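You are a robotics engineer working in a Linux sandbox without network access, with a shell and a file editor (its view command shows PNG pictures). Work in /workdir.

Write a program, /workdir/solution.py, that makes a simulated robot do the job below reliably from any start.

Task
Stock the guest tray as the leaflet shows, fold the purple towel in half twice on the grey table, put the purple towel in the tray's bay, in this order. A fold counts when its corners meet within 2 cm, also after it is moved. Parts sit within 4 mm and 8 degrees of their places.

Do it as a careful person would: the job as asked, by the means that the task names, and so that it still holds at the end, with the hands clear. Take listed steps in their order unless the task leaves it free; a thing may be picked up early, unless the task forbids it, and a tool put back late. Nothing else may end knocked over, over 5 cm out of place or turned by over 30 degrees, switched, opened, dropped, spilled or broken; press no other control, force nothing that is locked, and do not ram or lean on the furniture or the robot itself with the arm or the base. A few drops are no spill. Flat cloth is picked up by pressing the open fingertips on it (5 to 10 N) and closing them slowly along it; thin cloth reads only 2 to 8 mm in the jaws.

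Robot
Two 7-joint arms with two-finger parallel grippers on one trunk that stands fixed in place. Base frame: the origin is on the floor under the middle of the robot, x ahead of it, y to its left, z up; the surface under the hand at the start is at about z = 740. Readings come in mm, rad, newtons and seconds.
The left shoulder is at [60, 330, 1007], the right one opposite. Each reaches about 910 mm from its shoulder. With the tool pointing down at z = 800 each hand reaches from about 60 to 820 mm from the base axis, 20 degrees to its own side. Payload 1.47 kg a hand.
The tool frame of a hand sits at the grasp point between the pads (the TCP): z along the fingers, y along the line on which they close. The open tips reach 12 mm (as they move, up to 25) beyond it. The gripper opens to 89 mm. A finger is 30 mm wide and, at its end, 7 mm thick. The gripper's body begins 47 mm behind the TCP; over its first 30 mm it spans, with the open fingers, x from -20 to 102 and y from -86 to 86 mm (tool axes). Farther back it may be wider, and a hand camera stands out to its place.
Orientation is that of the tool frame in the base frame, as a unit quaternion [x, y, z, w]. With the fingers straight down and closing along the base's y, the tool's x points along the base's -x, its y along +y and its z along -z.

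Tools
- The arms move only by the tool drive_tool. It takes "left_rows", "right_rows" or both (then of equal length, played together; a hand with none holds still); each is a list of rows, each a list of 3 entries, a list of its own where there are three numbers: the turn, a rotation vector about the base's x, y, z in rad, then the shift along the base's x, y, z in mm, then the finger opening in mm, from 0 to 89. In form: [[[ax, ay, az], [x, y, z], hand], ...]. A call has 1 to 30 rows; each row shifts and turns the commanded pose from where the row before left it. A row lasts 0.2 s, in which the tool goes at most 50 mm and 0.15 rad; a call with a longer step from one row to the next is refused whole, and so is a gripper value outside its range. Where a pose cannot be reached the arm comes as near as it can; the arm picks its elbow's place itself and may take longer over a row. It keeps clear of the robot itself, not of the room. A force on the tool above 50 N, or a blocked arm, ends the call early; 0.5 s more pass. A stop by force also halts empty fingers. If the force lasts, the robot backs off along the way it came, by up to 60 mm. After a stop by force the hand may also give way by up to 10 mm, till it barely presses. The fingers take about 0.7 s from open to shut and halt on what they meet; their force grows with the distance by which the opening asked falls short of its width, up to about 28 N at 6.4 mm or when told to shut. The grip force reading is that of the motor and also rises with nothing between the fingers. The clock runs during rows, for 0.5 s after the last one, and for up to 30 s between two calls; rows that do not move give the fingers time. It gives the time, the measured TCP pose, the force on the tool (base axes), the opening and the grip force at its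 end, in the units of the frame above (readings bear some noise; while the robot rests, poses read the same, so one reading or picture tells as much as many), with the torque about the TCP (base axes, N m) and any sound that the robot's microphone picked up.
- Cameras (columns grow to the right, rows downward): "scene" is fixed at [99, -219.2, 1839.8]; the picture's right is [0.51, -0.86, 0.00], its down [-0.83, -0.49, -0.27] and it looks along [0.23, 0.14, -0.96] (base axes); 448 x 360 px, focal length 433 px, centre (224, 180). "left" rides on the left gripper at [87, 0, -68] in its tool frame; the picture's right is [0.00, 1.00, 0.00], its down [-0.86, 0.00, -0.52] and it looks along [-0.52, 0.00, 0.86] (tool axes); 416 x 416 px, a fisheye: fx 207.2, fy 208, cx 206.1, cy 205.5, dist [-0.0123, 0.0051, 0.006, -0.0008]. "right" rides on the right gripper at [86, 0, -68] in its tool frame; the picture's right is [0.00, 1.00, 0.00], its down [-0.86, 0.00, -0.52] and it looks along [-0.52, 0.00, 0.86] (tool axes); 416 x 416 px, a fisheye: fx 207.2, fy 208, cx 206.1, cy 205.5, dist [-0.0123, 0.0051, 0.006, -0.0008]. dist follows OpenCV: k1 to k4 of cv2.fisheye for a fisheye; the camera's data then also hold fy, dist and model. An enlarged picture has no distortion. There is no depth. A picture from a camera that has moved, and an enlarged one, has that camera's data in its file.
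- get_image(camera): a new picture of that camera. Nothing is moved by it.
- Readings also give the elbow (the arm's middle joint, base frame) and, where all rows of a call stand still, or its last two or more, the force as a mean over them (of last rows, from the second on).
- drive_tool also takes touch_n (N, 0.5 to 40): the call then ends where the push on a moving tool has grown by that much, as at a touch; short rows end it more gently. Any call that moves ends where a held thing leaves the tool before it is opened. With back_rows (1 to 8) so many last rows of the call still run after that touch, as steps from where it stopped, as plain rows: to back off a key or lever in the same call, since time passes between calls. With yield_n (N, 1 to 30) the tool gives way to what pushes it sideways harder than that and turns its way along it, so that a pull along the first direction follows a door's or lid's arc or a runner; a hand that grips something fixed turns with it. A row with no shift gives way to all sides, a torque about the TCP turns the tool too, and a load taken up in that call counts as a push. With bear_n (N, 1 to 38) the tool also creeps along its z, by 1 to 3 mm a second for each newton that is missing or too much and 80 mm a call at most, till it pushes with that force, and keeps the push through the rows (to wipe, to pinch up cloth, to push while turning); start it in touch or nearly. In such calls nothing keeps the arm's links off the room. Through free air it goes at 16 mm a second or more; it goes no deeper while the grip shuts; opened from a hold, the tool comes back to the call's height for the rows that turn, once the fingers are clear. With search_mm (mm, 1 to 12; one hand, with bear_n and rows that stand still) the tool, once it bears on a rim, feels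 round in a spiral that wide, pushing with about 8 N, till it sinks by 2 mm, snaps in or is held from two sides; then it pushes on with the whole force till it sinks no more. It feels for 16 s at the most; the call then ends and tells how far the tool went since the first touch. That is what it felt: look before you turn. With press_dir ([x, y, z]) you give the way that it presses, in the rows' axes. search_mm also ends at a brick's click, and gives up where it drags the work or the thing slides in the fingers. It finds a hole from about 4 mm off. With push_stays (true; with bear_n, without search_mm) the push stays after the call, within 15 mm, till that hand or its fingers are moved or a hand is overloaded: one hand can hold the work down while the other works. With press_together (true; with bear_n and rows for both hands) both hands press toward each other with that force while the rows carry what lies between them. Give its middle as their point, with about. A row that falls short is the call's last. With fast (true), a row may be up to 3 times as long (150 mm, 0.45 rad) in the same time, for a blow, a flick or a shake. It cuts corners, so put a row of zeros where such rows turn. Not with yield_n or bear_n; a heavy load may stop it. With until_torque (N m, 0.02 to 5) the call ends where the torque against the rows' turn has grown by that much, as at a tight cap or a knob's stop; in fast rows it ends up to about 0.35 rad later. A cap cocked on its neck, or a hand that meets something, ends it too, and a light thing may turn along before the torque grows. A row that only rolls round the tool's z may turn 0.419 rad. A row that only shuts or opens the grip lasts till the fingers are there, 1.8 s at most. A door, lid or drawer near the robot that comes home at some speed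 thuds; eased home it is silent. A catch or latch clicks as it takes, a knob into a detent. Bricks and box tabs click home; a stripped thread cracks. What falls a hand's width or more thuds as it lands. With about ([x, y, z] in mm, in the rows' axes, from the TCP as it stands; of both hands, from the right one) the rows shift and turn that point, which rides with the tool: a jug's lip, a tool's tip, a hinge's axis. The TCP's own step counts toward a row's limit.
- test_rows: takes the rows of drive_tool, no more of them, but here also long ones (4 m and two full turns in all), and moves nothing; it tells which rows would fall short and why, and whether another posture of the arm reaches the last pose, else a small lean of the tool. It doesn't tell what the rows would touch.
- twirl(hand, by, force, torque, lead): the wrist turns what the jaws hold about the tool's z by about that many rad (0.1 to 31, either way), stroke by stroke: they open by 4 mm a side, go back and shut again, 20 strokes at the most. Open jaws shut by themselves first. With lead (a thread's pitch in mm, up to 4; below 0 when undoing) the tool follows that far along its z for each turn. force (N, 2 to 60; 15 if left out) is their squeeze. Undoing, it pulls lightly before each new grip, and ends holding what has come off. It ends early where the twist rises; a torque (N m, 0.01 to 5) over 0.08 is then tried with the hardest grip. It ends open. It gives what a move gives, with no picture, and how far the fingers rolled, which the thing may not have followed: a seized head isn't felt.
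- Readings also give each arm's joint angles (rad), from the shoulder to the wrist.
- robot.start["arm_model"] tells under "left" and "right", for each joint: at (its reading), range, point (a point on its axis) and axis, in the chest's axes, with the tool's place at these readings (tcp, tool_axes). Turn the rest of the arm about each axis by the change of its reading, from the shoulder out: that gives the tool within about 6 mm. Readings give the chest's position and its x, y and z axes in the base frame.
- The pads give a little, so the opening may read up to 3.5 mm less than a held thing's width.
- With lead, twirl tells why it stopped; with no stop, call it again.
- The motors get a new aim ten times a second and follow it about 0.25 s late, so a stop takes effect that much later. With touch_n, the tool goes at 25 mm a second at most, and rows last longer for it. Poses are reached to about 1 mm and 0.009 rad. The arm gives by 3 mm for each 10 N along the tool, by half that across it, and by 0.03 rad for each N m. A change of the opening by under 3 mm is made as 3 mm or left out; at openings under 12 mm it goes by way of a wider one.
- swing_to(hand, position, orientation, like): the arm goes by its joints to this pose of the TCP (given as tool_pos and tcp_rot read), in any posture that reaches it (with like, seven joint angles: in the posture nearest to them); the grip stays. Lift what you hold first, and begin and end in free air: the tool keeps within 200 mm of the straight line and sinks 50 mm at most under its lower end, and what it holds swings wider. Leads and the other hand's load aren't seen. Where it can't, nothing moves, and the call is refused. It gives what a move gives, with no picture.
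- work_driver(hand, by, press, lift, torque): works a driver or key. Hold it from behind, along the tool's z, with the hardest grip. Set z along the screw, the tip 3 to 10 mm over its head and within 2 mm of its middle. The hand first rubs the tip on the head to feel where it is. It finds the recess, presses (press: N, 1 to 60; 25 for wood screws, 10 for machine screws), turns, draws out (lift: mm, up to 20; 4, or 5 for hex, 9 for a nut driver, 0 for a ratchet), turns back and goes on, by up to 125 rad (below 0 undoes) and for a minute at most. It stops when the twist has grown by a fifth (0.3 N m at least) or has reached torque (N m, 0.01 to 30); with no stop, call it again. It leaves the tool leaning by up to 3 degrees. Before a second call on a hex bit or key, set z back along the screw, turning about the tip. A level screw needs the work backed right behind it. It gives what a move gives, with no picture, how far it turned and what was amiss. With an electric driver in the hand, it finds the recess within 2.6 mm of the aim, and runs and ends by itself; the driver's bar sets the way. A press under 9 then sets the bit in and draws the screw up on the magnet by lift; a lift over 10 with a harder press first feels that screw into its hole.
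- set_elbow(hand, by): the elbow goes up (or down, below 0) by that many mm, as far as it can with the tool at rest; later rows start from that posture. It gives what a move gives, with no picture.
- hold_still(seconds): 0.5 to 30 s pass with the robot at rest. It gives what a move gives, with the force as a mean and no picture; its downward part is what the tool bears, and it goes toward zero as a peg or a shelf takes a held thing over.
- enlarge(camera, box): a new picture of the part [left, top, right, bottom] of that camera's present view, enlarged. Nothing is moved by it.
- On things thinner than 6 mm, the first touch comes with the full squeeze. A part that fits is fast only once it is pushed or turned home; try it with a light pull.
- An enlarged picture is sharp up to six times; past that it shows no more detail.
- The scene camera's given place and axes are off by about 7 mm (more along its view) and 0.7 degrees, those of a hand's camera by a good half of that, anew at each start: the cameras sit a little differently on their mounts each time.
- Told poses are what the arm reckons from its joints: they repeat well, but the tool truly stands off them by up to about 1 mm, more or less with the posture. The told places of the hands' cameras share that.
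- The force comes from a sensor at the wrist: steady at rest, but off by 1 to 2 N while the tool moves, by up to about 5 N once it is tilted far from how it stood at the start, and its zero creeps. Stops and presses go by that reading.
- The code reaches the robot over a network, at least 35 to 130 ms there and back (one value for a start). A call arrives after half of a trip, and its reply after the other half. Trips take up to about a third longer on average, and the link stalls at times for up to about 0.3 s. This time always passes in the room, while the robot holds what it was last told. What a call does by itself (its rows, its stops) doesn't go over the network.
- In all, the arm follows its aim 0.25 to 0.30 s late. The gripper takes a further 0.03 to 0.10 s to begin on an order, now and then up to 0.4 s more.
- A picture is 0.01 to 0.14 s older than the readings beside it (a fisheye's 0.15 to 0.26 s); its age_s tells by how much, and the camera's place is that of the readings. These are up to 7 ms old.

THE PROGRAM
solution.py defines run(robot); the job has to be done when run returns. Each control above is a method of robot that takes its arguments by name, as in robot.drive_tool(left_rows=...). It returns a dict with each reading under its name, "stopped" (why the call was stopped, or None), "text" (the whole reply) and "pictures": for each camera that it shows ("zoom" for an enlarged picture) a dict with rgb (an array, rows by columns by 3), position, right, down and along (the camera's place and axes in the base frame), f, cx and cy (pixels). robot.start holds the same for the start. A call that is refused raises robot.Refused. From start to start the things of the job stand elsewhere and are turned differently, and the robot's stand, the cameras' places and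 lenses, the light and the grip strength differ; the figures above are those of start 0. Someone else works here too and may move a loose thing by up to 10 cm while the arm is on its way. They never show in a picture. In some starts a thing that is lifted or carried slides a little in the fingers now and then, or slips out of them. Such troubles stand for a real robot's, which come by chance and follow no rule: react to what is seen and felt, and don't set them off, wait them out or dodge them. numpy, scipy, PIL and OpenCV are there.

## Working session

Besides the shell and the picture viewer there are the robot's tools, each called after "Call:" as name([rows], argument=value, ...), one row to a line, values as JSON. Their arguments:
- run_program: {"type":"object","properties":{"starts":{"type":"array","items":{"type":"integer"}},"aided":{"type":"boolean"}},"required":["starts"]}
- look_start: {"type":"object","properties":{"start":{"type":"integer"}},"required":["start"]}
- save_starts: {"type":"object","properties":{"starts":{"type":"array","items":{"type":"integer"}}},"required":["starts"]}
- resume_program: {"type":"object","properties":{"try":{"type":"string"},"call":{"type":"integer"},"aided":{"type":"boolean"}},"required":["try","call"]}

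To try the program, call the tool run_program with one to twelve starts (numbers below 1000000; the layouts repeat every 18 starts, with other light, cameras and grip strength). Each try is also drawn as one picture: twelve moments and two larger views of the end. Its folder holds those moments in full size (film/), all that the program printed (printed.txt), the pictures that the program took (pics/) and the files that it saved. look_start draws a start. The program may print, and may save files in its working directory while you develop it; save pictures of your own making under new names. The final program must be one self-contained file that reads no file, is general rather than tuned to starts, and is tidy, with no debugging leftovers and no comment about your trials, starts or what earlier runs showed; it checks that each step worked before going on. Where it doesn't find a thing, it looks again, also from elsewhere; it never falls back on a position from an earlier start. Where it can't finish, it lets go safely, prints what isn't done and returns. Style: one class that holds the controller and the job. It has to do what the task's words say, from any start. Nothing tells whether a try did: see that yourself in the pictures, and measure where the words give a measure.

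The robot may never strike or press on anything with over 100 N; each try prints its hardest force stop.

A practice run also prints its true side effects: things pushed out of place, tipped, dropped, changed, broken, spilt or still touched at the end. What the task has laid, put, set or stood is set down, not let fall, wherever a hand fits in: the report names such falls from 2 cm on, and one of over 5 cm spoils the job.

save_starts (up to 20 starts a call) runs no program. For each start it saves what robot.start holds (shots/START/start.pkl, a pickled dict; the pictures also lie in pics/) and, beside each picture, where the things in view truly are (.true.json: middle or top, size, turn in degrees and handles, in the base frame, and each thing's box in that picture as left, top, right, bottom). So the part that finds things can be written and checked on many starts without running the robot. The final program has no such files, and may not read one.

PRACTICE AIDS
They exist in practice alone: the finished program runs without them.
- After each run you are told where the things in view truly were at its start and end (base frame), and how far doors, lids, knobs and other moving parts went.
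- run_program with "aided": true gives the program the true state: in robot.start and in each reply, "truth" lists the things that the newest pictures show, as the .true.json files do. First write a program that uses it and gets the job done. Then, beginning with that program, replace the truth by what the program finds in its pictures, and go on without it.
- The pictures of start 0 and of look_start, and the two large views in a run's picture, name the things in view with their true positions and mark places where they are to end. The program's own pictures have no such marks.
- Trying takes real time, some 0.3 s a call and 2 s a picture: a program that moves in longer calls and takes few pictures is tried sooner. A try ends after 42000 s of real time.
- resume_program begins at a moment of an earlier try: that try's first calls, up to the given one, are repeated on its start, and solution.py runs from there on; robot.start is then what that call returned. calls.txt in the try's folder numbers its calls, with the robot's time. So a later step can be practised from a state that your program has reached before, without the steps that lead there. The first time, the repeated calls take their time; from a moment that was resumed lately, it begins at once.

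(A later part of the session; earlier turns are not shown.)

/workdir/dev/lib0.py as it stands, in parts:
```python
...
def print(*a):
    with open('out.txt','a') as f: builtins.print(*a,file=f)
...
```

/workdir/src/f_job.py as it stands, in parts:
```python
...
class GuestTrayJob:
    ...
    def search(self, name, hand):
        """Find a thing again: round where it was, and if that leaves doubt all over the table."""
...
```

Call:
run_program(starts=[126,133,136,138,139,140,141,215,132,131,135,130], aided=true)

```text
start 126: the program ran to its end; ended at 637 s after 396 calls; force stops 0; side effects: none; picture: runs/071_start126/film.png
truly, at the start (base frame, mm): bamboo guest tray middle [435.0, -358.0, 752.0], turned 82.0 degrees; white soap dish middle [318.0, 406.0, 758.0], turned -135.0 degrees; bamboo soap rack middle [438.0, 376.0, 753.0], turned -111.0 degrees; orange guest soap middle [297.0, 317.0, 762.0], turned -6.0 degrees; blue tooth mug middle [398.0, 227.0, 790.0], turned -92.0 degrees; green guest bottle middle [308.0, 241.0, 790.0], turned -2.0 degrees; pink guest bottle middle [328.0, 195.0, 790.0], turned 175.0 degrees; yellow guest bottle middle [390.0, 157.0, 790.0], turned -3.0 degrees; purple towel middle [426.0, 19.0, 743.0], its own corners [[256.0, 148.0, 754.0], [248.0, -98.0, 743.0], [592.0, -106.0, 743.0], [603.0, 135.0, 744.0]], 100% lying open; grey table top [645.0, -20.0, 740.0], turned -90.0 degrees; tray's bay top [428.0, -412.0, 747.0], turned 82.0 degrees; toiletries board middle [356.0, 289.0, 744.0], turned -92.0 degrees; guest tray leaflet middle [712.0, -112.0, 873.0], turned -90.0 degrees
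truly, at the end (base frame, mm): bamboo guest tray middle [435.0, -358.0, 752.0], turned 82.0 degrees; white soap dish middle [531.0, -283.0, 768.0], turned 82.0 degrees; bamboo soap rack middle [531.0, -282.0, 767.0], turned -99.0 degrees; orange guest soap middle [531.0, -283.0, 785.0], turned -98.0 degrees; blue tooth mug middle [452.0, -272.0, 788.0], turned -148.0 degrees; green guest bottle middle [381.0, -297.0, 788.0], turned -65.0 degrees; pink guest bottle middle [345.0, -258.0, 788.0], turned 129.0 degrees; yellow guest bottle middle [390.0, -229.0, 788.0], turned -31.0 degrees; purple towel middle [422.0, -414.0, 762.0], its own corners [[361.0, -350.0, 750.0], [356.0, -350.0, 773.0], [363.0, -337.0, 759.0], [363.0, -340.0, 753.0]], 27% lying open; grey table top [645.0, -20.0, 740.0], turned -90.0 degrees; tray's bay top [428.0, -412.0, 747.0], turned 82.0 degrees; toiletries board middle [356.0, 289.0, 744.0], turned -92.0 degrees

start 133: the program ran to its end; ended at 658 s after 414 calls; force stops 0; side effects: none; picture: runs/071_start133/film.png
truly, at the start (base frame, mm): bamboo guest tray middle [421.0, -399.0, 752.0], turned 83.0 degrees; white soap dish middle [412.0, 462.0, 757.0], turned 143.0 degrees; bamboo soap rack middle [432.0, 352.0, 753.0], turned 112.0 degrees; orange guest soap middle [315.0, 331.0, 762.0], turned 0.0 degrees; blue tooth mug middle [406.0, 247.0, 790.0], turned -90.0 degrees; green guest bottle middle [255.0, 388.0, 781.0], turned 140.0 degrees; pink guest bottle middle [334.0, 211.0, 790.0], turned 12.0 degrees; yellow guest bottle middle [399.0, 89.0, 758.0], turned -175.0 degrees; purple towel middle [406.0, 30.0, 744.0], its own corners [[262.0, 184.0, 751.0], [212.0, -58.0, 742.0],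 [550.0, -120.0, 743.0], [599.0, 117.0, 744.0]], 100% lying open; grey table top [645.0, -20.0, 740.0], turned -90.0 degrees; tray's bay top [414.0, -453.0, 747.0], turned 83.0 degrees; toiletries board middle [360.0, 306.0, 744.0], turned -90.0 degrees; guest tray leaflet middle [710.0, -70.0, 873.0], turned -90.0 degrees
truly, at the end (base frame, mm): bamboo guest tray middle [421.0, -399.0, 752.0], turned 83.0 degrees; white soap dish middle [515.0, -322.0, 768.0], turned 83.0 degrees; bamboo soap rack middle [513.0, -324.0, 767.0], turned 84.0 degrees; orange guest soap middle [516.0, -321.0, 785.0], turned -97.0 degrees; blue tooth mug middle [435.0, -312.0, 788.0], turned -150.0 degrees; green guest bottle middle [365.0, -340.0, 788.0], turned 56.0 degrees; pink guest bottle middle [330.0, -300.0, 788.0], turned -40.0 degrees; yellow guest bottle middle [373.0, -269.0, 788.0], turned 139.0 degrees; purple towel middle [423.0, -449.0, 762.0], its own corners [[488.0, -513.0, 750.0], [488.0, -514.0, 773.0], [479.0, -526.0, 757.0], [488.0, -522.0, 754.0]], 27% lying open; grey table top [645.0, -20.0, 740.0], turned -90.0 degrees; tray's bay top [414.0, -453.0, 747.0], turned 83.0 degrees; toiletries board middle [360.0, 306.0, 744.0], turned -90.0 degrees

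start 136: the program ran to its end; ended at 612 s after 375 calls; force stops 0; side effects: none; picture: runs/071_start136/film.png
truly, at the start (base frame, mm): bamboo guest tray middle [416.0, -436.0, 752.0], turned 75.0 degrees; white soap dish middle [344.0, 412.0, 758.0], turned -80.0 degrees; bamboo soap rack middle [437.0, 260.0, 750.0], turned -82.0 degrees; orange guest soap middle [324.0, 309.0, 762.0], turned -34.0 degrees; blue tooth mug middle [384.0, 145.0, 790.0], turned -79.0 degrees; green guest bottle middle [327.0, 207.0, 790.0], turned 3.0 degrees; pink guest bottle middle [409.0, 363.0, 790.0], turned -84.0 degrees; yellow guest bottle middle [288.0, 143.0, 790.0], turned 59.0 degrees; purple towel middle [436.0, -33.0, 744.0], its own corners [[269.0, 100.0, 743.0], [257.0, -147.0, 743.0], [598.0, -162.0, 749.0], [613.0, 79.0, 756.0]], 100% lying open; grey table top [645.0, -70.0, 740.0], turned -90.0 degrees; tray's bay top [402.0, -489.0, 747.0], turned 75.0 degrees; toiletries board middle [350.0, 260.0, 744.0], turned -90.0 degrees; guest tray leaflet middle [695.0, -173.0, 873.0], turned -90.0 degrees
truly, at the end (base frame, mm): bamboo guest tray middle [416.0, -436.0, 752.0], turned 75.0 degrees; white soap dish middle [522.0, -375.0, 768.0], turned -105.0 degrees; bamboo soap rack middle [522.0, -374.0, 767.0], turned -106.0 degrees; orange guest soap middle [521.0, -373.0, 785.0], turned -105.0 degrees; blue tooth mug middle [444.0, -353.0, 788.0], turned -132.0 degrees; green guest bottle middle [371.0, -370.0, 788.0], turned -57.0 degrees; pink guest bottle middle [342.0, -326.0, 788.0], turned -78.0 degrees; yellow guest bottle middle [389.0, -301.0, 788.0], turned 0.0 degrees; purple towel middle [398.0, -484.0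, 761.0], its own corners [[342.0, -419.0, 750.0], [338.0, -416.0, 773.0], [340.0, -407.0, 757.0], [340.0, -407.0, 751.0]], 27% lying open; grey table top [645.0, -70.0, 740.0], turned -90.0 degrees; tray's bay top [402.0, -489.0, 747.0], turned 75.0 degrees; toiletries board middle [350.0, 260.0, 744.0], turned -90.0 degrees

start 138: the program ran to its end; ended at 599 s after 370 calls; force stops 0; side effects: none; picture: runs/071_start138/film.png
truly, at the start (base frame, mm): bamboo guest tray middle [409.0, -391.0, 752.0], turned -85.0 degrees; white soap dish middle [305.0, 396.0, 758.0], turned 70.0 degrees; bamboo soap rack middle [406.0, 278.0, 753.0], turned -92.0 degrees; orange guest soap middle [279.0, 142.0, 762.0], turned -169.0 degrees; blue tooth mug middle [399.0, 184.0, 790.0], turned -92.0 degrees; green guest bottle middle [279.0, 231.0, 790.0], turned -77.0 degrees; pink guest bottle middle [361.0, 118.0, 790.0], turned 56.0 degrees; yellow guest bottle middle [410.0, 435.0, 754.0], turned -5.0 degrees; purple towel middle [439.0, -49.0, 743.0], its own corners [[266.0, 75.0, 743.0], [266.0, -173.0, 743.0], [608.0, -169.0, 743.0], [612.0, 72.0, 749.0]], 100% lying open; grey table top [645.0, -70.0, 740.0], turned -90.0 degrees; tray's bay top [404.0, -337.0, 747.0], turned -85.0 degrees; toiletries board middle [357.0, 245.0, 744.0], turned -92.0 degrees; guest tray leaflet middle [710.0, -120.0, 873.0], turned -90.0 degrees
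truly, at the end (base frame, mm): bamboo guest tray middle [409.0, -391.0, 752.0], turned -85.0 degrees; white soap dish middle [330.0, -487.0, 768.0], turned -85.0 degrees; bamboo soap rack middle [331.0, -485.0, 767.0], turned 95.0 degrees; orange guest soap middle [333.0, -488.0, 785.0], turned 95.0 degrees; blue tooth mug middle [411.0, -479.0, 788.0], turned -179.0 degrees; green guest bottle middle [475.0, -438.0, 788.0], turned -160.0 degrees; pink guest bottle middle [517.0, -470.0, 788.0], turned -17.0 degrees; yellow guest bottle middle [482.0, -507.0, 788.0], turned -23.0 degrees; purple towel middle [408.0, -331.0, 762.0], its own corners [[481.0, -379.0, 750.0], [486.0, -381.0, 776.0], [481.0, -392.0, 758.0], [486.0, -387.0, 753.0]], 26% lying open; grey table top [645.0, -70.0, 740.0], turned -90.0 degrees; tray's bay top [404.0, -337.0, 747.0], turned -85.0 degrees; toiletries board middle [357.0, 245.0, 744.0], turned -92.0 degrees

start 139: the program ran to its end; ended at 639 s after 402 calls; force stops 0; side effects: none; picture: runs/071_start139/film.png
truly, at the start (base frame, mm): bamboo guest tray middle [399.0, -321.0, 752.0], turned 96.0 degrees; white soap dish middle [332.0, 475.0, 758.0], turned 3.0 degrees; bamboo soap rack middle [429.0, 415.0, 753.0], turned -178.0 degrees; orange guest soap middle [266.0, 397.0, 761.0], turned 0.0 degrees; blue tooth mug middle [406.0, 307.0, 790.0], turned -87.0 degrees; green guest bottle middle [488.0, 526.0, 754.0], turned 99.0 degrees; pink guest bottle middle [326.0, 275.0, 790.0], turned 137.0 degrees; yellow guest bottle middle [289.0, 220.0, 790.0], turned 34.0 degrees; purple towel middle [451.0, 50.0, 744.0], its own corners [[276.0, 173.0, 743.0], [279.0, -75.0, 743.0],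 [617.0, -68.0, 757.0], [618.0, 173.0, 760.0]], 100% lying open; grey table top [645.0, 30.0, 740.0], turned -90.0 degrees; tray's bay top [405.0, -375.0, 747.0], turned 96.0 degrees; toiletries board middle [358.0, 364.0, 744.0], turned -87.0 degrees; guest tray leaflet middle [710.0, -20.0, 873.0], turned -90.0 degrees
truly, at the end (base frame, mm): bamboo guest tray middle [399.0, -321.0, 752.0], turned 96.0 degrees; white soap dish middle [474.0, -224.0, 768.0], turned -83.0 degrees; bamboo soap rack middle [473.0, -225.0, 767.0], turned 97.0 degrees; orange guest soap middle [475.0, -223.0, 785.0], turned -84.0 degrees; blue tooth mug middle [395.0, -234.0, 788.0], turned 165.0 degrees; green guest bottle middle [333.0, -277.0, 788.0], turned -42.0 degrees; pink guest bottle middle [289.0, -245.0, 788.0], turned 153.0 degrees; yellow guest bottle middle [323.0, -206.0, 788.0], turned -1.0 degrees; purple towel middle [409.0, -375.0, 761.0], its own corners [[489.0, -414.0, 750.0], [493.0, -411.0, 776.0], [491.0, -429.0, 756.0], [493.0, -424.0, 752.0]], 27% lying open; grey table top [645.0, 30.0, 740.0], turned -90.0 degrees; tray's bay top [405.0, -375.0, 747.0], turned 96.0 degrees; toiletries board middle [358.0, 364.0, 744.0], turned -87.0 degrees

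start 140: the program ran to its end; ended at 579 s after 348 calls; force stops 0; side effects: none; picture: runs/071_start140/film.png
truly, at the start (base frame, mm): bamboo guest tray middle [429.0, -344.0, 752.0], turned -104.0 degrees; white soap dish middle [301.0, 403.0, 758.0], turned -65.0 degrees; bamboo soap rack middle [439.0, 322.0, 750.0], turned -93.0 degrees; orange guest soap middle [351.0, 281.0, 762.0], turned 32.0 degrees; blue tooth mug middle [395.0, 200.0, 790.0], turned -90.0 degrees; green guest bottle middle [335.0, 204.0, 790.0], turned -14.0 degrees; pink guest bottle middle [381.0, 125.0, 790.0], turned -70.0 degrees; yellow guest bottle middle [482.0, 122.0, 754.0], turned 90.0 degrees; purple towel middle [438.0, -35.0, 743.0], its own corners [[271.0, 98.0, 743.0], [259.0, -150.0, 743.0], [602.0, -163.0, 743.0], [616.0, 77.0, 753.0]], 100% lying open; grey table top [645.0, -70.0, 740.0], turned -90.0 degrees; tray's bay top [442.0, -291.0, 747.0], turned -104.0 degrees; toiletries board middle [350.0, 260.0, 744.0], turned -90.0 degrees; guest tray leaflet middle [711.0, -104.0, 873.0], turned -90.0 degrees
truly, at the end (base frame, mm): bamboo guest tray middle [429.0, -344.0, 752.0], turned -104.0 degrees; white soap dish middle [325.0, -409.0, 768.0], turned 76.0 degrees; bamboo soap rack middle [326.0, -408.0, 767.0], turned 77.0 degrees; orange guest soap middle [325.0, -409.0, 785.0], turned -104.0 degrees; blue tooth mug middle [404.0, -427.0, 788.0], turned -163.0 degrees; green guest bottle middle [477.0, -409.0, 788.0], turned -78.0 degrees; pink guest bottle middle [506.0, -452.0, 788.0], turned -140.0 degrees; yellow guest bottle middle [460.0, -479.0, 788.0], turned 56.0 degrees; purple towel middle [441.0, -289.0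, 760.0], its own corners [[379.0, -224.0, 750.0], [382.0, -219.0, 774.0], [383.0, -211.0, 758.0], [382.0, -214.0, 752.0]], 27% lying open; grey table top [645.0, -70.0, 740.0], turned -90.0 degrees; tray's bay top [442.0, -291.0, 747.0], turned -104.0 degrees; toiletries board middle [350.0, 260.0, 744.0], turned -90.0 degrees

start 141: the program ran to its end; ended at 579 s after 366 calls; force stops 0; side effects: none; picture: runs/071_start141/film.png
truly, at the start (base frame, mm): bamboo guest tray middle [405.0, -239.0, 752.0], turned -104.0 degrees; white soap dish middle [341.0, 504.0, 758.0], turned -149.0 degrees; bamboo soap rack middle [441.0, 434.0, 753.0], turned -74.0 degrees; orange guest soap middle [316.0, 405.0, 762.0], turned -2.0 degrees; blue tooth mug middle [387.0, 332.0, 790.0], turned 90.0 degrees; green guest bottle middle [324.0, 317.0, 790.0], turned -95.0 degrees; pink guest bottle middle [283.0, 254.0, 790.0], turned 4.0 degrees; yellow guest bottle middle [379.0, 186.0, 754.0], turned 177.0 degrees; purple towel middle [446.0, 14.0, 746.0], its own corners [[268.0, 133.0, 743.0], [287.0, -113.0, 756.0], [614.0, -101.0, 753.0], [613.0, 140.0, 753.0]], 97% lying open; grey table top [645.0, 30.0, 740.0], turned -90.0 degrees; tray's bay top [418.0, -186.0, 747.0], turned -104.0 degrees; toiletries board middle [360.0, 379.0, 744.0], turned -92.0 degrees; guest tray leaflet middle [710.0, -20.0, 873.0], turned -90.0 degrees
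truly, at the end (base frame, mm): bamboo guest tray middle [405.0, -239.0, 752.0], turned -104.0 degrees; white soap dish middle [301.0, -304.0, 768.0], turned 76.0 degrees; bamboo soap rack middle [302.0, -304.0, 767.0], turned -105.0 degrees; orange guest soap middle [304.0, -304.0, 785.0], turned -104.0 degrees; blue tooth mug middle [380.0, -324.0, 788.0], turned -41.0 degrees; green guest bottle middle [454.0, -304.0, 788.0], turned 168.0 degrees; pink guest bottle middle [483.0, -348.0, 788.0], turned -74.0 degrees; yellow guest bottle middle [436.0, -373.0, 788.0], turned 102.0 degrees; purple towel middle [417.0, -182.0, 762.0], its own corners [[362.0, -115.0, 750.0], [366.0, -108.0, 775.0], [364.0, -101.0, 756.0], [362.0, -104.0, 751.0]], 27% lying open; grey table top [645.0, 30.0, 740.0], turned -90.0 degrees; tray's bay top [418.0, -186.0, 747.0], turned -104.0 degrees; toiletries board middle [360.0, 379.0, 744.0], turned -92.0 degrees

start 215: the program ran to its end; ended at 625 s after 388 calls; force stops 0; side effects: none; picture: runs/071_start215/film.png
truly, at the start (base frame, mm): bamboo guest tray middle [460.0, -461.0, 752.0], turned 6.0 degrees; white soap dish middle [328.0, 403.0, 758.0], turned 161.0 degrees; bamboo soap rack middle [476.0, 386.0, 753.0], turned 23.0 degrees; orange guest soap middle [392.0, 319.0, 762.0], turned 168.0 degrees; blue tooth mug middle [471.0, 238.0, 790.0], turned -79.0 degrees; green guest bottle middle [473.0, 168.0, 790.0], turned -174.0 degrees; pink guest bottle middle [319.0, 116.0, 754.0], turned 102.0 degrees; yellow guest bottle middle [413.0, 167.0, 790.0], turned 47.0 degrees; purple towel middle [490.0, -85.0, 743.0], its own corners [[314.0, 37.0, 743.0], [318.0, -211.0, 743.0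], [660.0, -202.0, 744.0], [661.0, 38.0, 748.0]], 100% lying open; grey table top [695.0, -70.0, 740.0], turned -90.0 degrees; tray's bay top [406.0, -466.0, 747.0], turned 6.0 degrees; toiletries board middle [416.0, 288.0, 744.0], turned -79.0 degrees; guest tray leaflet middle [760.0, -120.0, 873.0], turned -90.0 degrees
truly, at the end (base frame, mm): bamboo guest tray middle [460.0, -461.0, 752.0], turned 6.0 degrees; white soap dish middle [556.0, -537.0, 768.0], turned 6.0 degrees; bamboo soap rack middle [556.0, -536.0, 767.0], turned 6.0 degrees; orange guest soap middle [558.0, -537.0, 785.0], turned 5.0 degrees; blue tooth mug middle [548.0, -457.0, 788.0], turned -163.0 degrees; green guest bottle middle [506.0, -394.0, 788.0], turned -28.0 degrees; pink guest bottle middle [538.0, -351.0, 788.0], turned 136.0 degrees; yellow guest bottle middle [577.0, -387.0, 788.0], turned -10.0 degrees; purple towel middle [401.0, -464.0, 762.0], its own corners [[447.0, -391.0, 750.0], [447.0, -383.0, 775.0], [459.0, -383.0, 758.0], [455.0, -385.0, 753.0]], 27% lying open; grey table top [695.0, -70.0, 740.0], turned -90.0 degrees; tray's bay top [406.0, -466.0, 747.0], turned 6.0 degrees; toiletries board middle [416.0, 288.0, 744.0], turned -79.0 degrees

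start 132: the program ran to its end; ended at 605 s after 372 calls; force stops 0; side effects: none; picture: runs/071_start132/film.png
truly, at the start (base frame, mm): bamboo guest tray middle [457.0, -470.0, 752.0], turned -85.0 degrees; white soap dish middle [419.0, 293.0, 758.0], turned -161.0 degrees; bamboo soap rack middle [309.0, 304.0, 750.0], turned -78.0 degrees; orange guest soap middle [355.0, 185.0, 762.0], turned 0.0 degrees; blue tooth mug middle [463.0, 112.0, 790.0], turned -104.0 degrees; green guest bottle middle [346.0, 83.0, 790.0], turned -167.0 degrees; pink guest bottle middle [371.0, 11.0, 790.0], turned -77.0 degrees; yellow guest bottle middle [430.0, -54.0, 758.0], turned 0.0 degrees; purple towel middle [466.0, -153.0, 743.0], its own corners [[302.0, -15.0, 743.0], [283.0, -262.0, 743.0], [625.0, -286.0, 743.0], [649.0, -46.0, 744.0]], 100% lying open; grey table top [695.0, -170.0, 740.0], turned -90.0 degrees; tray's bay top [453.0, -415.0, 747.0], turned -85.0 degrees; toiletries board middle [400.0, 160.0, 744.0], turned -90.0 degrees; guest tray leaflet middle [760.0, -220.0, 873.0], turned -90.0 degrees
truly, at the end (base frame, mm): bamboo guest tray middle [457.0, -470.0, 752.0], turned -85.0 degrees; white soap dish middle [377.0, -564.0, 768.0], turned 95.0 degrees; bamboo soap rack middle [379.0, -564.0, 767.0], turned 95.0 degrees; orange guest soap middle [379.0, -564.0, 785.0], turned -85.0 degrees; blue tooth mug middle [460.0, -557.0, 788.0], turned -178.0 degrees; green guest bottle middle [524.0, -517.0, 788.0], turned 124.0 degrees; pink guest bottle middle [566.0, -549.0, 788.0], turned -141.0 degrees; yellow guest bottle middle [530.0, -587.0, 788.0], turned -85.0 degrees; purple towel middle [461.0, -410.0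, 762.0], its own corners [[533.0, -461.0, 750.0], [531.0, -468.0, 773.0], [529.0, -477.0, 754.0], [534.0, -472.0, 751.0]], 27% lying open; grey table top [695.0, -170.0, 740.0], turned -90.0 degrees; tray's bay top [453.0, -415.0, 747.0], turned -85.0 degrees; toiletries board middle [400.0, 160.0, 744.0], turned -90.0 degrees

start 131: the program ran to its end; ended at 641 s after 396 calls; force stops 0; side effects: none; picture: runs/071_start131/film.png
truly, at the start (base frame, mm): bamboo guest tray middle [490.0, -386.0, 752.0], turned -174.0 degrees; white soap dish middle [343.0, 423.0, 758.0], turned -40.0 degrees; bamboo soap rack middle [352.0, 227.0, 753.0], turned 136.0 degrees; orange guest soap middle [305.0, 338.0, 760.0], turned -6.0 degrees; blue tooth mug middle [482.0, 390.0, 790.0], turned 20.0 degrees; green guest bottle middle [389.0, 330.0, 790.0], turned 67.0 degrees; pink guest bottle middle [470.0, 508.0, 754.0], turned 180.0 degrees; yellow guest bottle middle [367.0, 98.0, 758.0], turned -179.0 degrees; purple towel middle [500.0, -7.0, 744.0], its own corners [[326.0, 116.0, 743.0], [327.0, -131.0, 743.0], [666.0, -126.0, 756.0], [667.0, 115.0, 759.0]], 100% lying open; grey table top [695.0, -20.0, 740.0], turned -90.0 degrees; tray's bay top [544.0, -380.0, 747.0], turned -174.0 degrees; toiletries board middle [400.0, 310.0, 744.0], turned -90.0 degrees
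truly, at the end (base frame, mm): bamboo guest tray middle [490.0, -386.0, 752.0], turned -174.0 degrees; white soap dish middle [395.0, -310.0, 768.0], turned -174.0 degrees; bamboo soap rack middle [395.0, -310.0, 767.0], turned -174.0 degrees; orange guest soap middle [395.0, -311.0, 785.0], turned 5.0 degrees; blue tooth mug middle [403.0, -389.0, 788.0], turned -79.0 degrees; green guest bottle middle [444.0, -452.0, 788.0], turned -81.0 degrees; pink guest bottle middle [412.0, -495.0, 788.0], turned -136.0 degrees; yellow guest bottle middle [374.0, -460.0, 788.0], turned 42.0 degrees; purple towel middle [539.0, -378.0, 761.0], its own corners [[589.0, -305.0, 750.0], [592.0, -302.0, 774.0], [601.0, -304.0, 758.0], [598.0, -303.0, 752.0]], 26% lying open; grey table top [695.0, -20.0, 740.0], turned -90.0 degrees; tray's bay top [544.0, -381.0, 747.0], turned -174.0 degrees; toiletries board middle [400.0, 310.0, 744.0], turned -90.0 degrees

start 135: the program ran to its end; ended at 650 s after 402 calls; force stops 0; side effects: none; picture: runs/071_start135/film.png
truly, at the start (base frame, mm): bamboo guest tray middle [474.0, -427.0, 752.0], turned -167.0 degrees; white soap dish middle [362.0, 419.0, 756.0], turned -152.0 degrees; bamboo soap rack middle [448.0, 295.0, 753.0], turned -90.0 degrees; orange guest soap middle [324.0, 279.0, 762.0], turned -144.0 degrees; blue tooth mug middle [445.0, 200.0, 790.0], turned -90.0 degrees; green guest bottle middle [412.0, 34.0, 758.0], turned -178.0 degrees; pink guest bottle middle [526.0, 362.0, 754.0], turned -90.0 degrees; yellow guest bottle middle [460.0, 116.0, 795.0], turned 76.0 degrees; purple towel middle [474.0, 0.0, 744.0], its own corners [[321.0, 145.0, 753.0], [286.0, -99.0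, 743.0], [625.0, -142.0, 743.0], [659.0, 97.0, 744.0]], 100% lying open; grey table top [695.0, -70.0, 740.0], turned -90.0 degrees; tray's bay top [527.0, -415.0, 747.0], turned -167.0 degrees; toiletries board middle [400.0, 260.0, 744.0], turned -90.0 degrees; guest tray leaflet middle [760.0, -120.0, 873.0], turned -90.0 degrees
truly, at the end (base frame, mm): bamboo guest tray middle [474.0, -428.0, 752.0], turned -167.0 degrees; white soap dish middle [370.0, -365.0, 768.0], turned -167.0 degrees; bamboo soap rack middle [370.0, -366.0, 767.0], turned -167.0 degrees; orange guest soap middle [371.0, -365.0, 785.0], turned -167.0 degrees; blue tooth mug middle [388.0, -442.0, 788.0], turned -163.0 degrees; green guest bottle middle [438.0, -499.0, 788.0], turned 130.0 degrees; pink guest bottle middle [413.0, -547.0, 788.0], turned 1.0 degrees; yellow guest bottle middle [368.0, -515.0, 788.0], turned -5.0 degrees; purple towel middle [519.0, -405.0, 761.0], its own corners [[558.0, -322.0, 750.0], [565.0, -324.0, 774.0], [574.0, -326.0, 757.0], [572.0, -325.0, 751.0]], 27% lying open; grey table top [695.0, -70.0, 740.0], turned -90.0 degrees; tray's bay top [527.0, -415.0, 747.0], turned -167.0 degrees; toiletries board middle [400.0, 260.0, 744.0], turned -90.0 degrees

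start 130: the program ran to its end; ended at 524 s after 360 calls; force stops 0; side effects: gt green on the floor; picture: runs/071_start130/film.png
truly, at the start (base frame, mm): bamboo guest tray middle [454.0, -363.0, 752.0], turned -94.0 degrees; white soap dish middle [285.0, 385.0, 758.0], turned 141.0 degrees; bamboo soap rack middle [441.0, 402.0, 753.0], turned 159.0 degrees; orange guest soap middle [314.0, 290.0, 762.0], turned 82.0 degrees; blue tooth mug middle [434.0, 211.0, 790.0], turned -103.0 degrees; green guest bottle middle [271.0, 225.0, 790.0], turned 128.0 degrees; pink guest bottle middle [351.0, 210.0, 763.0], turned -14.0 degrees; yellow guest bottle middle [439.0, 99.0, 786.0], turned 3.0 degrees; purple towel middle [409.0, 6.0, 744.0], its own corners [[270.0, 164.0, 753.0], [216.0, -76.0, 743.0], [547.0, -148.0, 743.0], [596.0, 86.0, 744.0]], 99% lying open; grey table top [645.0, -70.0, 740.0], turned -90.0 degrees; tray's bay top [458.0, -309.0, 747.0], turned -94.0 degrees; guest tray leaflet middle [710.0, -120.0, 873.0], turned -90.0 degrees; toiletries board middle [353.0, 278.0, 744.0], turned -91.0 degrees
truly, at the end (base frame, mm): bamboo guest tray middle [454.0, -363.0, 752.0], turned -94.0 degrees; white soap dish middle [362.0, -445.0, 768.0], turned 86.0 degrees; bamboo soap rack middle [362.0, -446.0, 767.0], turned -94.0 degrees; orange guest soap middle [384.0, 187.0, 769.0], turned 108.0 degrees; blue tooth mug middle [512.0, 216.0, 767.0], turned -90.0 degrees; green guest bottle middle [-214.0, 313.0, 14.0], turned 80.0 degrees; pink guest bottle middle [295.0, 227.0, 763.0], turned 157.0 degrees; yellow guest bottle middle [332.0, -135.0, 781.0], turned -26.0 degrees; purple towel middle [407.0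, 6.0, 744.0], its own corners [[270.0, 164.0, 753.0], [213.0, -76.0, 742.0], [544.0, -149.0, 743.0], [596.0, 86.0, 744.0]], 99% lying open; grey table top [645.0, -70.0, 740.0], turned -90.0 degrees; tray's bay top [458.0, -309.0, 747.0], turned -94.0 degrees; toiletries board middle [353.0, 278.0, 744.0], turned -91.0 degrees
Not done: stock the tray, fold the towel, put the towel in the bay (the green is not to be seen).
```

```bash
cd /workdir; python3 dev/fin.py 071 | tail -16; grep -E "TROUBLE" runs/071_*/out.txt | cut -c1-150 | cut -d/ -f2-; sed -n '/^stock soap/,$p' runs/071_start130/out.txt | grep -v swing | cut -c1-170 | head -150
```

```text
071_126  [ 4.  6. -4. 11.] [ 2.  5.  5. 12.  7. -1.] S13 [ 0. 10.  0. 13. -5. -1.] S14.9 
071_131  [ 2.  5. -8. 13.] [ 1.  5.  5. 13. 11.  4.] S14 [-1.  9.  1. 12. -2.  3.] S12.0 
071_132  [ 5.  6. -8. 17.] [ 1.  6.  8. 14. 17.  6.] S18 [ 0. 11.  5. 15.  2.  6.] S15.8 
071_133  [ 8.  7. -0. 16.] [ 5.  7. 10. 11. 11.  1.] S15 [-1.  9.  8. 14.  0.  1.] S16.1 
071_135  [ 6.  7. -6. 16.] [ 4.  7.  6. 12.  8.  3.] S13 [ -6. -13.  -7. -14.  -3.  -6.] S15.7 
071_136  [ 2.  6. -6. 14.] [ 0.  6.  6. 10. 12. -1.] S14 [-5. 11. -5. 11. -4.  2.] S12.1 
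071_138  [ 3.  7. -9. 15.] [ 1.  7.  3. 13. 11.  4.] S13 [-4.  8.  2. 13. -4.  3.] S13.2 
071_139  [ 4.  6. -1. 15.] [ 2.  6.  6. 10.  9. -1.] S12 [-3. 11. -1. 16. -5. -2.] S18.4 
071_140  [  3.   9. -10.  16.] [ 1.  9.  3. 15. 12.  6.] S15 [ 0. 11.  1. 14.  1.  6.] S14.0 
071_141  [ 2.  6. -9. 15.] [ 0.  6.  6. 12. 14.  2.] S15 [-2. 11. -1. 14.  3.  8.] S14.0 
071_215  [  2.   8. -11.  14.] [ 0.  7.  1. 12. 10.  3.] S13 [-5.  9. -6. 13. -7.  1.] S14.3 
half [ 3.7  6.6 -6.5 14.7] [1.9 1.1 3.4 1.6]
post [ 1.5  6.5  5.4 12.2 11.1  2.4] [1.6 1.1 2.3 1.5 2.6 2.5]
final [-2.5  7.9 -0.3 11.  -2.2  1.9] [2.1 6.7 4.3 8.  3.1 3.8]
final spread mean 14.6 sd 1.8 max 18.4  post 14.1
071_start130/out.txt:  !! TROUBLE RuntimeError('stopped in row 3 (right hand): the held thing left the tool; the commanded pose is now the measur
071_start130/out.txt:  !! TROUBLE RuntimeError('stopped (left hand): the held thing left the tool; the commanded pose is now the measured one')
071_start130/out.txt:  !! TROUBLE RuntimeError('the mug is gone')
071_start130/out.txt:  !! TROUBLE RuntimeError('the green is gone')
071_start130/out.txt:  !! TROUBLE RuntimeError('the green is not to be seen')
071_start130/out.txt:  !! TROUBLE RuntimeError('the green is not to be seen')
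071_start131/out.txt:  !! TROUBLE RuntimeError('the rack is not between the fingers')
071_start132/out.txt:  !! TROUBLE RuntimeError('stopped in row 3 (left hand): the held thing left the tool; the commanded pose is now the measure
071_start133/out.txt:  !! TROUBLE RuntimeError('stopped in row 3 (left hand): the held thing left the tool; the commanded pose is now the measure
071_start135/out.txt:  !! TROUBLE RuntimeError('no room to set the dish down')
071_start136/out.txt:  !! TROUBLE RuntimeError('stopped in row 7 (right hand): the held thing left the tool; the commanded pose is now the measur
071_start215/out.txt:  !! TROUBLE RuntimeError('stopped in row 5 (right hand): the held thing left the tool; the commanded pose is now the measur
071_start215/out.txt:  !! TROUBLE RuntimeError('stopped in row 4 (right hand): the held thing left the tool; the commanded pose is now the measur
stock soap [t218 c141 cpu28]
   plan soap left [390.   0. 757.] cost 4.5 w40/16 lean/swivel [0.  1.6 0.  1.3]
 pick  [t224 c143 cpu29]
    pic33 soap [312.3 288.8 762. ] yaw 82 r0.70 err [-1.7 -1.2 -0. ] tilt 0/0 yaw -0.2
     touch False [0.2 0.1 0.3] [-4.3 -1.1 -7.7] F [0.1, 0.3, 0.2]
    grip 30 -> 39.9 25N [312.4 288.9 783.3] F [0.1, 0.3, 0.1]
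 put False [t235 c151 cpu29]
      stop: stopped (left hand): the held thing left the tool; the commanded pose 
  !! TROUBLE RuntimeError('stopped (left hand): the held thing left the tool; the commanded pose is now the measured one')
 let_go left [t238 c154 cpu29]
 search soap left [t238 c155 cpu29]
    pic48 soap [389.2 188.1 775.2] yaw 107 r0.41 err [5.2 1.1 6.2] tilt 9/90 yaw -0.6
   plan soap right direct cost 5.9 w62/16 lean/swivel [0.2 2.4 0.  0.3]
 pick  [t303 c205 cpu34]
    pic49 soap [384.2 188.  769.2] yaw 109 r0.54 err [0.2 1.  0.2] tilt 83/90 yaw 1.2
   plan mug left [390.   0. 785.] cost 4.0 w57/16 lean/swivel [0.  0.6 0.  0.5]
 pick  [t323 c211 cpu36]
  !! TROUBLE RuntimeError('the mug is gone')
 let_go left [t327 c215 cpu36]
 search mug left [t328 c216 cpu36]
    pic53 mug [510.7 215.4 765.3] yaw -90 r0.60 err [-1.3 -0.6 -1.7] tilt 90/87 yaw 0.0
   plan yellow left [ 330. -135.  781.] cost 4.0 w28/16 lean/swivel [0.  0.5 0.  0.5]
 pick  [t341 c229 cpu38]
    pic54 yellow [439.   99.4 788.3] yaw -4 r0.72 err [-0.   0.4  2.3] tilt 2/2 yaw 0.0
     touch False [ 0.6 -0.3  0.2] [-3.2 -6.  -2.1] F [0.2, 0.1, -0.3]
    grip 18 -> 28.0 24N [439.4  98.4 816.5] F [0.1, 0.1, -0.3]
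 put False [t354 c237 cpu38]
    pic55 yellow [ 326.8 -135.   798.8] yaw -30 r0.63 err [-2.2  1.  -0.2] tilt 2/0 yaw 0.0
    hold change [-2.6  0.1  2.3] [-0.2  1.7  0.1]
     servo False [ 0.2 -0.2  0.2] [ 2.2  0.6 -0. ] F [0.3, 0.3, -0.7]
      stop: stopped in row 11 (left hand): the force on the tool changed by as muc
     touch True [ 0.9 -0.7  6.4] [ 0.3  1.1 -0. ] F [0.1, 0.0, 0.4]
    grip 36 -> 35.7 0N [ 333.9 -137.5  811.7] F [0.2, 0.2, -0.1]
    grip 89 -> 88.9 0N [ 333.7 -137.7  871.8] F [0.1, 0.2, -0.3]
    pic56 yellow [ 332.  -135.9  783.8] yaw -31 r0.73 err [ 0.  -0.9  2.8] tilt 1/0 yaw 0.0
    misfit [395.6   4.2   0.6] False
   plan green right [405.  30. 785.] cost 4.0 w28/16 lean/swivel [0.  0.1 0.  0.1]
 pick  [t374 c252 cpu40]
  !! TROUBLE RuntimeError('the green is gone')
 let_go right [t381 c254 cpu40]
 search green right [t382 c255 cpu40]
  !! TROUBLE RuntimeError('the green is not to be seen')
 let_go right [t445 c304 cpu43]
 search green right [t448 c305 cpu43]
  !! TROUBLE RuntimeError('the green is not to be seen')
let_go left [t512 c354 cpu45]
let_go right [t518 c358 cpu45]
END t524 calls 360 pics 88 cpu 45 left bulges 458 468
```

View /workdir/runs/071_start130/film.png

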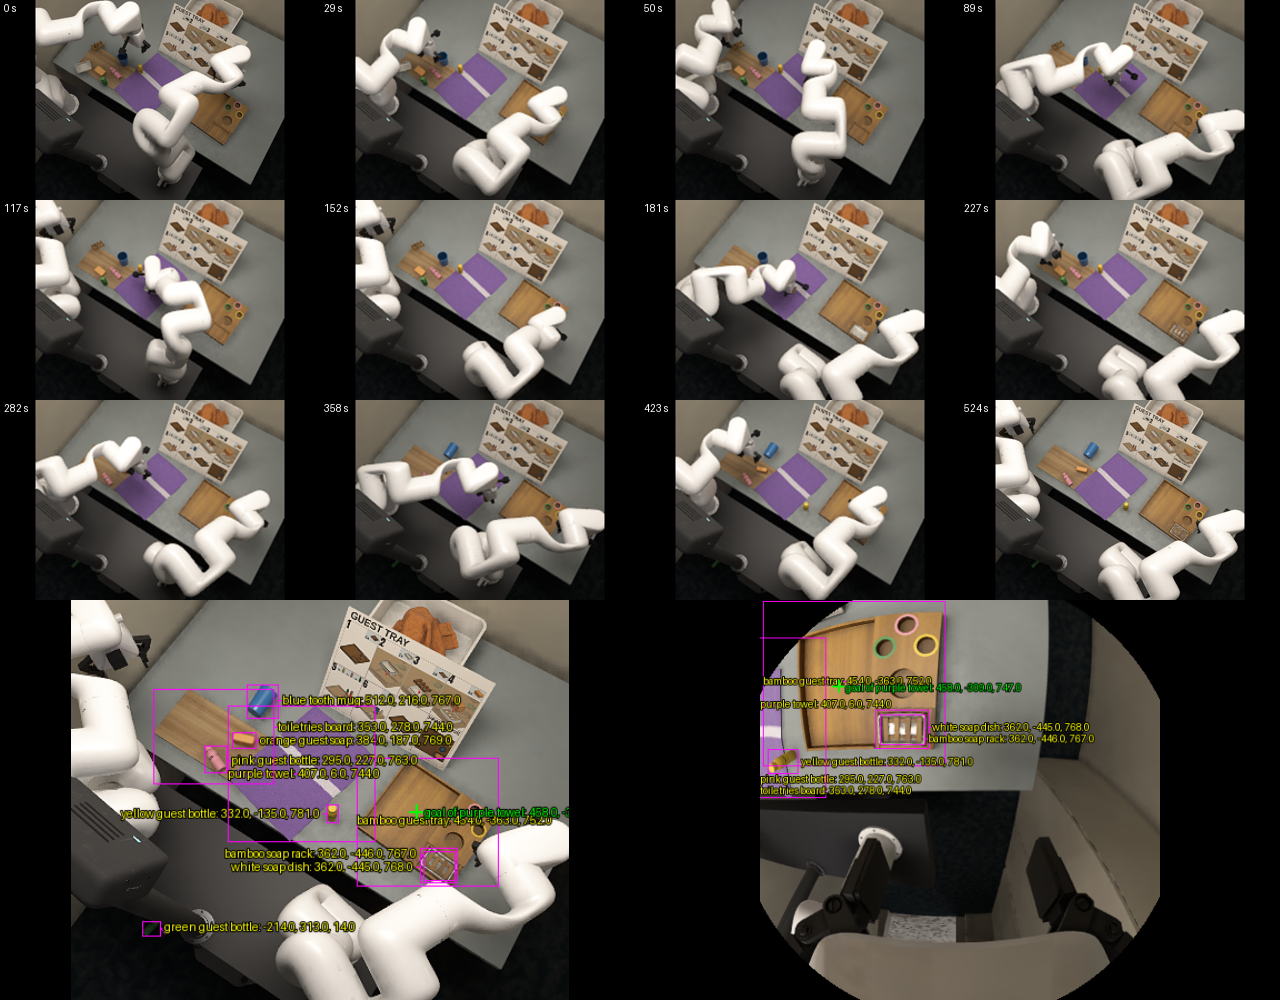

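```bash
cd /workdir; cat > dev/t65.py <<'EOF'
import glob,re
n=0; seen=set()
for f in sorted(glob.glob('runs/0[5-9]?_start*/out.txt'))[::-1]:
    L=open(f).read().split('\n'); s=f.split('start')[1].split('/')[0]
    if s in seen or not any(l.startswith('stock ') for l in L): continue
    seen.add(s); n+=1
    for i,l in enumerate(L):
        if 'TROUBLE' in l and ('left the tool' in l or 'left the hand' in l):
            plan=[x for x in L[:i] if x.strip().startswith('plan ')]
            if not plan: continue
            name=plan[-1].split()[1]
            g=[x for x in L[:i] if x.strip().startswith('grip')][-1]; pk=[x for x in L[:i] if x.strip().startswith('pic') and ' %s '%name in x][-1]
            ctx=[x.strip()[:14] for x in L[i-4:i] if re.match(r' *(put|pick|swing)',x)]
            nxt=[x.strip() for x in L[i:] if x.strip().startswith('pic') and ' %s '%name in x]
            P=lambda x:[float(v) for v in re.search(r'\[(.*?)\]',x).group(1).split()]
            d='%3.0f z%3.0f %s'%(((P(nxt[0])[0]-P(pk)[0])**2+(P(nxt[0])[1]-P(pk)[1])**2)**.5,P(nxt[0])[2]-740,re.search(r'tilt \S+',nxt[0]).group(0)) if nxt and 'tilt' in nxt[0] else '-'
            print(f[5:17].split('/')[0].replace('_start',' '),name,plan[-1].split()[2],re.search(r'(row \d+)?(?= \()',l[30:]).group(0),ctx[-1:],d)
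print(n)
EOF
python3 dev/t65.py; sed -n 145,158p runs/071_start130/calls.txt; grep -B25 -A12 "no room" runs/071_start135/out.txt | cut -c1-170
```

```text
071 215 green right row 5 ['put True [t317']  84 z 14 tilt 90/90
071 215 green right row 4 ['put True [t345']  66 z 18 tilt 90/89
071 136 soap right row 7 ['put True [t259'] 104 z 17 tilt 0/0
071 133 dish left row 3 ['put False [t89']   1 z 16 tilt 6/10
071 132 dish left row 3 ['put False [t90']   2 z 18 tilt 0/0
071 130 dish right row 3 []   5 z 13 tilt 6/0
071 130 soap left  ['swing left [t2'] 127 z 35 tilt 9/90
070 99 rack left  ['swing left [t1'] 356 z  8 tilt 1/180
070 99 soap right row 4 ['put True [t246']  47 z 17 tilt 0/0
070 88 rack right row 8 ['put True [t175'] 159 z  8 tilt 0/0
070 307 dish right row 4 ['put True [t115']  10 z 13 tilt 0/0
070 116 dish left row 3 ['put False [t84']   2 z 20 tilt 6/0
070 112 rack right row 16 ['put True [t208'] 443 z 28 tilt 1/0
070 111 soap left row 3 ['put False [t19']   1 z 21 tilt 1/0
070 111 soap left row 3 ['put False [t27']   9 z 20 tilt 2/0
068 93 dish right row 4 ['put True [t108']   7 z 13 tilt 0/0
068 86 green right row 19 ['put True [t378'] 586 z 48 tilt 0/0
068 251 soap left row 3 ['put False [t22']  13 z 23 tilt 9/0
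068 251 pink right row 1 ['put True [t346']   6 z 14 tilt 90/90
067 81 rack left  ['swing left [t2'] 324 z  8 tilt 0/0
067 77 rack right row 11 ['put True [t158'] 237 z  8 tilt 0/1
067 72 dish right row 20 ['put True [t110'] 339 z 28 tilt 0/0
064 62 rack right row 3 []   1 z  9 tilt 1/0
064 60 green right row 17 ['put True [t290'] 506 z 21 tilt 90/90
064 55 mug right row 15 ['put True [t321'] 495 z 25 tilt 90/87
063 48 soap right row 1 ['put True [t240']   1 z 21 tilt 1/0
063 48 soap right row 1 ['put True [t266']   1 z 21 tilt 1/0
063 41 dish left  ['swing left [t9'] 409 z 13 tilt 0/0
063 41 dish left row 1 [] 409 z 13 tilt 0/0
063 41 rack right row 8 ['put True [t158'] 128 z 10 tilt 19/50
063 37 soap right row 4 ['put True [t184']   3 z 21 tilt 1/0
063 37 yellow left row 3 []   1 z 10 tilt 91/90
063 37 yellow left row 3 ['put False [t29']  42 z 13 tilt 91/90
061 9 mug right row 6 [] -
061 8 rack right row 2 []   2 z 28 tilt 1/0
061 7 mug right row 6 [] -
061 4 green right row 6 ['put True [t402']  33 z 23 tilt 90/90
061 3 rack left row 3 []   5 z 14 tilt 2/0
061 2 mug right row 5 [] -
061 17 soap right row 5 ['put True [t233']  27 z 17 tilt 0/0
056 13 dish right row 5 ['put True [t114']   7 z 13 tilt 0/0
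056 13 soap left row 3 []   4 z 21 tilt 14/14
056 10 dish right row 4 ['put True [t106']  13 z 13 tilt 0/0
056 10 mug right row 5 [] -
056 1 rack right row 5 ['put True [t141']  10 z 14 tilt 0/0
87
145 226.8 s swing_to
146 228.1 s drive_tool
147 228.2 s enlarge
148 229.2 s drive_tool
149 232.2 s drive_tool
150 233.4 s drive_tool
151 234.7 s drive_tool
152 234.8 s test_rows
153 236.0 s drive_tool
154 237.5 s swing_to
155 238.3 s drive_tool
156 239.5 s drive_tool
157 239.5 s get_image
158 240.4 s drive_tool
    pic12 mug [446.  197.8 789.6] yaw -4 r0.48 err [ 1.  -2.2 -0.4] tilt 3/0 yaw 0.0
    pic12 soap [323.6 279.8 760.4] yaw 37 r0.45 err [-0.4  0.8 -1.6] tilt 8/0 yaw 0.6
    pic12 dish [361.2 421.1 752.1] yaw 28 r0.50 err [-0.8  2.1 -3.9] tilt 5/10 yaw 0.1
    pic12 rack [448.1 295.4 751.4] yaw 90 r0.42 err [ 0.1  0.4 -1.6] tilt 0/0 yaw -0.0
    pic12 board [400.8 258.3 740. ] yaw 90 r0.48 err [ 0.8 -1.7] tilt 0/0 yaw 0.2
    pic12 towel [473.6  -0.9 740. ] yaw -7 r0.96 size [346.6 244.3] err [[-1, -6], [2, 1], [3, 0], [0, 0]]
    pic12 dish [360.4 420.3 757.7] yaw 28 r0.56 err [-1.6  1.3  1.7] tilt 4/10 yaw -0.2
    pic12 rack [447.6 295.6 753.5] yaw 90 r0.54 err [-0.4  0.6  0.5] tilt 0/0 yaw -0.0
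    pic12 soap [323.  278.8 762. ] yaw 37 r0.57 err [-1.  -0.2 -0. ] tilt 0/0 yaw 0.9
    pic12 yellow [460.1 116.6 795.9] yaw 4 r0.79 err [0.1 0.6 0.9] tilt 1/1 yaw 0.0
    pic12 pink [524.4 362.5 754. ] yaw -90 r0.51 err [-1.6  0.5  0. ] tilt 90/90 yaw 0.0
    pic12 green [411.4  34.7 758. ] yaw 3 r0.73 err [-0.6  0.7  0. ] tilt 90/91 yaw 0.0
    pic12 mug [444.5 200.6 790. ] yaw -5 r0.63 err [-0.5  0.6  0. ] tilt 0/0 yaw 0.0
    pic12 tray [ 474.2 -427.3  740. ] yaw -167 r0.55 err [ 0.2 -0.3] tilt 0/0 yaw 0.1
    pic12 board [400.8 258.3 740. ] yaw 90 r0.48 err [ 0.8 -1.7] tilt 0/0 yaw 0.2
   cam left [ 2.9 -1.7 -0.2] [ 5.7 -6.3 -4. ]
   cam right [-0.2  0.8 -2.5] [-1.3  4.7 -4.9]
stock dish [t54 c39 cpu18]
   plan dish left [510. -60. 753.] cost 4.1 w56/16 lean/swivel [0.1 0.2 0.  0.2]
 pick  [t77 c41 cpu19]
  swing left [t78 c42 cpu19]
    pic13 dish [361.3 419.9 757.4] yaw 28 r0.81 err [-0.7  0.9  1.4] tilt 10/10 yaw 0.2
     touch False [ 0.9 -0.3  0.8] [-0.4 -7.8 -1.2] F [0.4, 0.6, 0.4]
    grip 46 -> 56.1 26N [362.1 423.2 779.1] F [0.7, 0.8, 0.3]
 put False [t88 c49 cpu19]
  !! TROUBLE RuntimeError('no room to set the dish down')
 let_go left [t88 c49 cpu19]
      stop: stopped in row 11 (left hand): the force on the tool changed by as muc
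     touch True [-0.4 -0.4 11.5] [0. 0. 0.] F [0.2, 0.5, 0.8]
    grip 68 -> 68.0 0N [361.7 423.2 778.5] F [0.5, 0.3, 0.4]
 search dish left [t94 c52 cpu19]
  swing left [t95 c53 cpu19]
  swing left [t99 c57 cpu19]
  swing left [t104 c61 cpu19]
    pic16 dish [360.4 419.9 752.1] yaw 28 r0.56 err [-1.6  0.9 -4.9] tilt 5/10 yaw -0.1
   plan dish left [510. -60. 753.] cost 6.5 w56/16 lean/swivel [0.1 0.2 0.  0.2]
 pick  [t108 c65 cpu21]
  swing left [t111 c66 cpu21]
```

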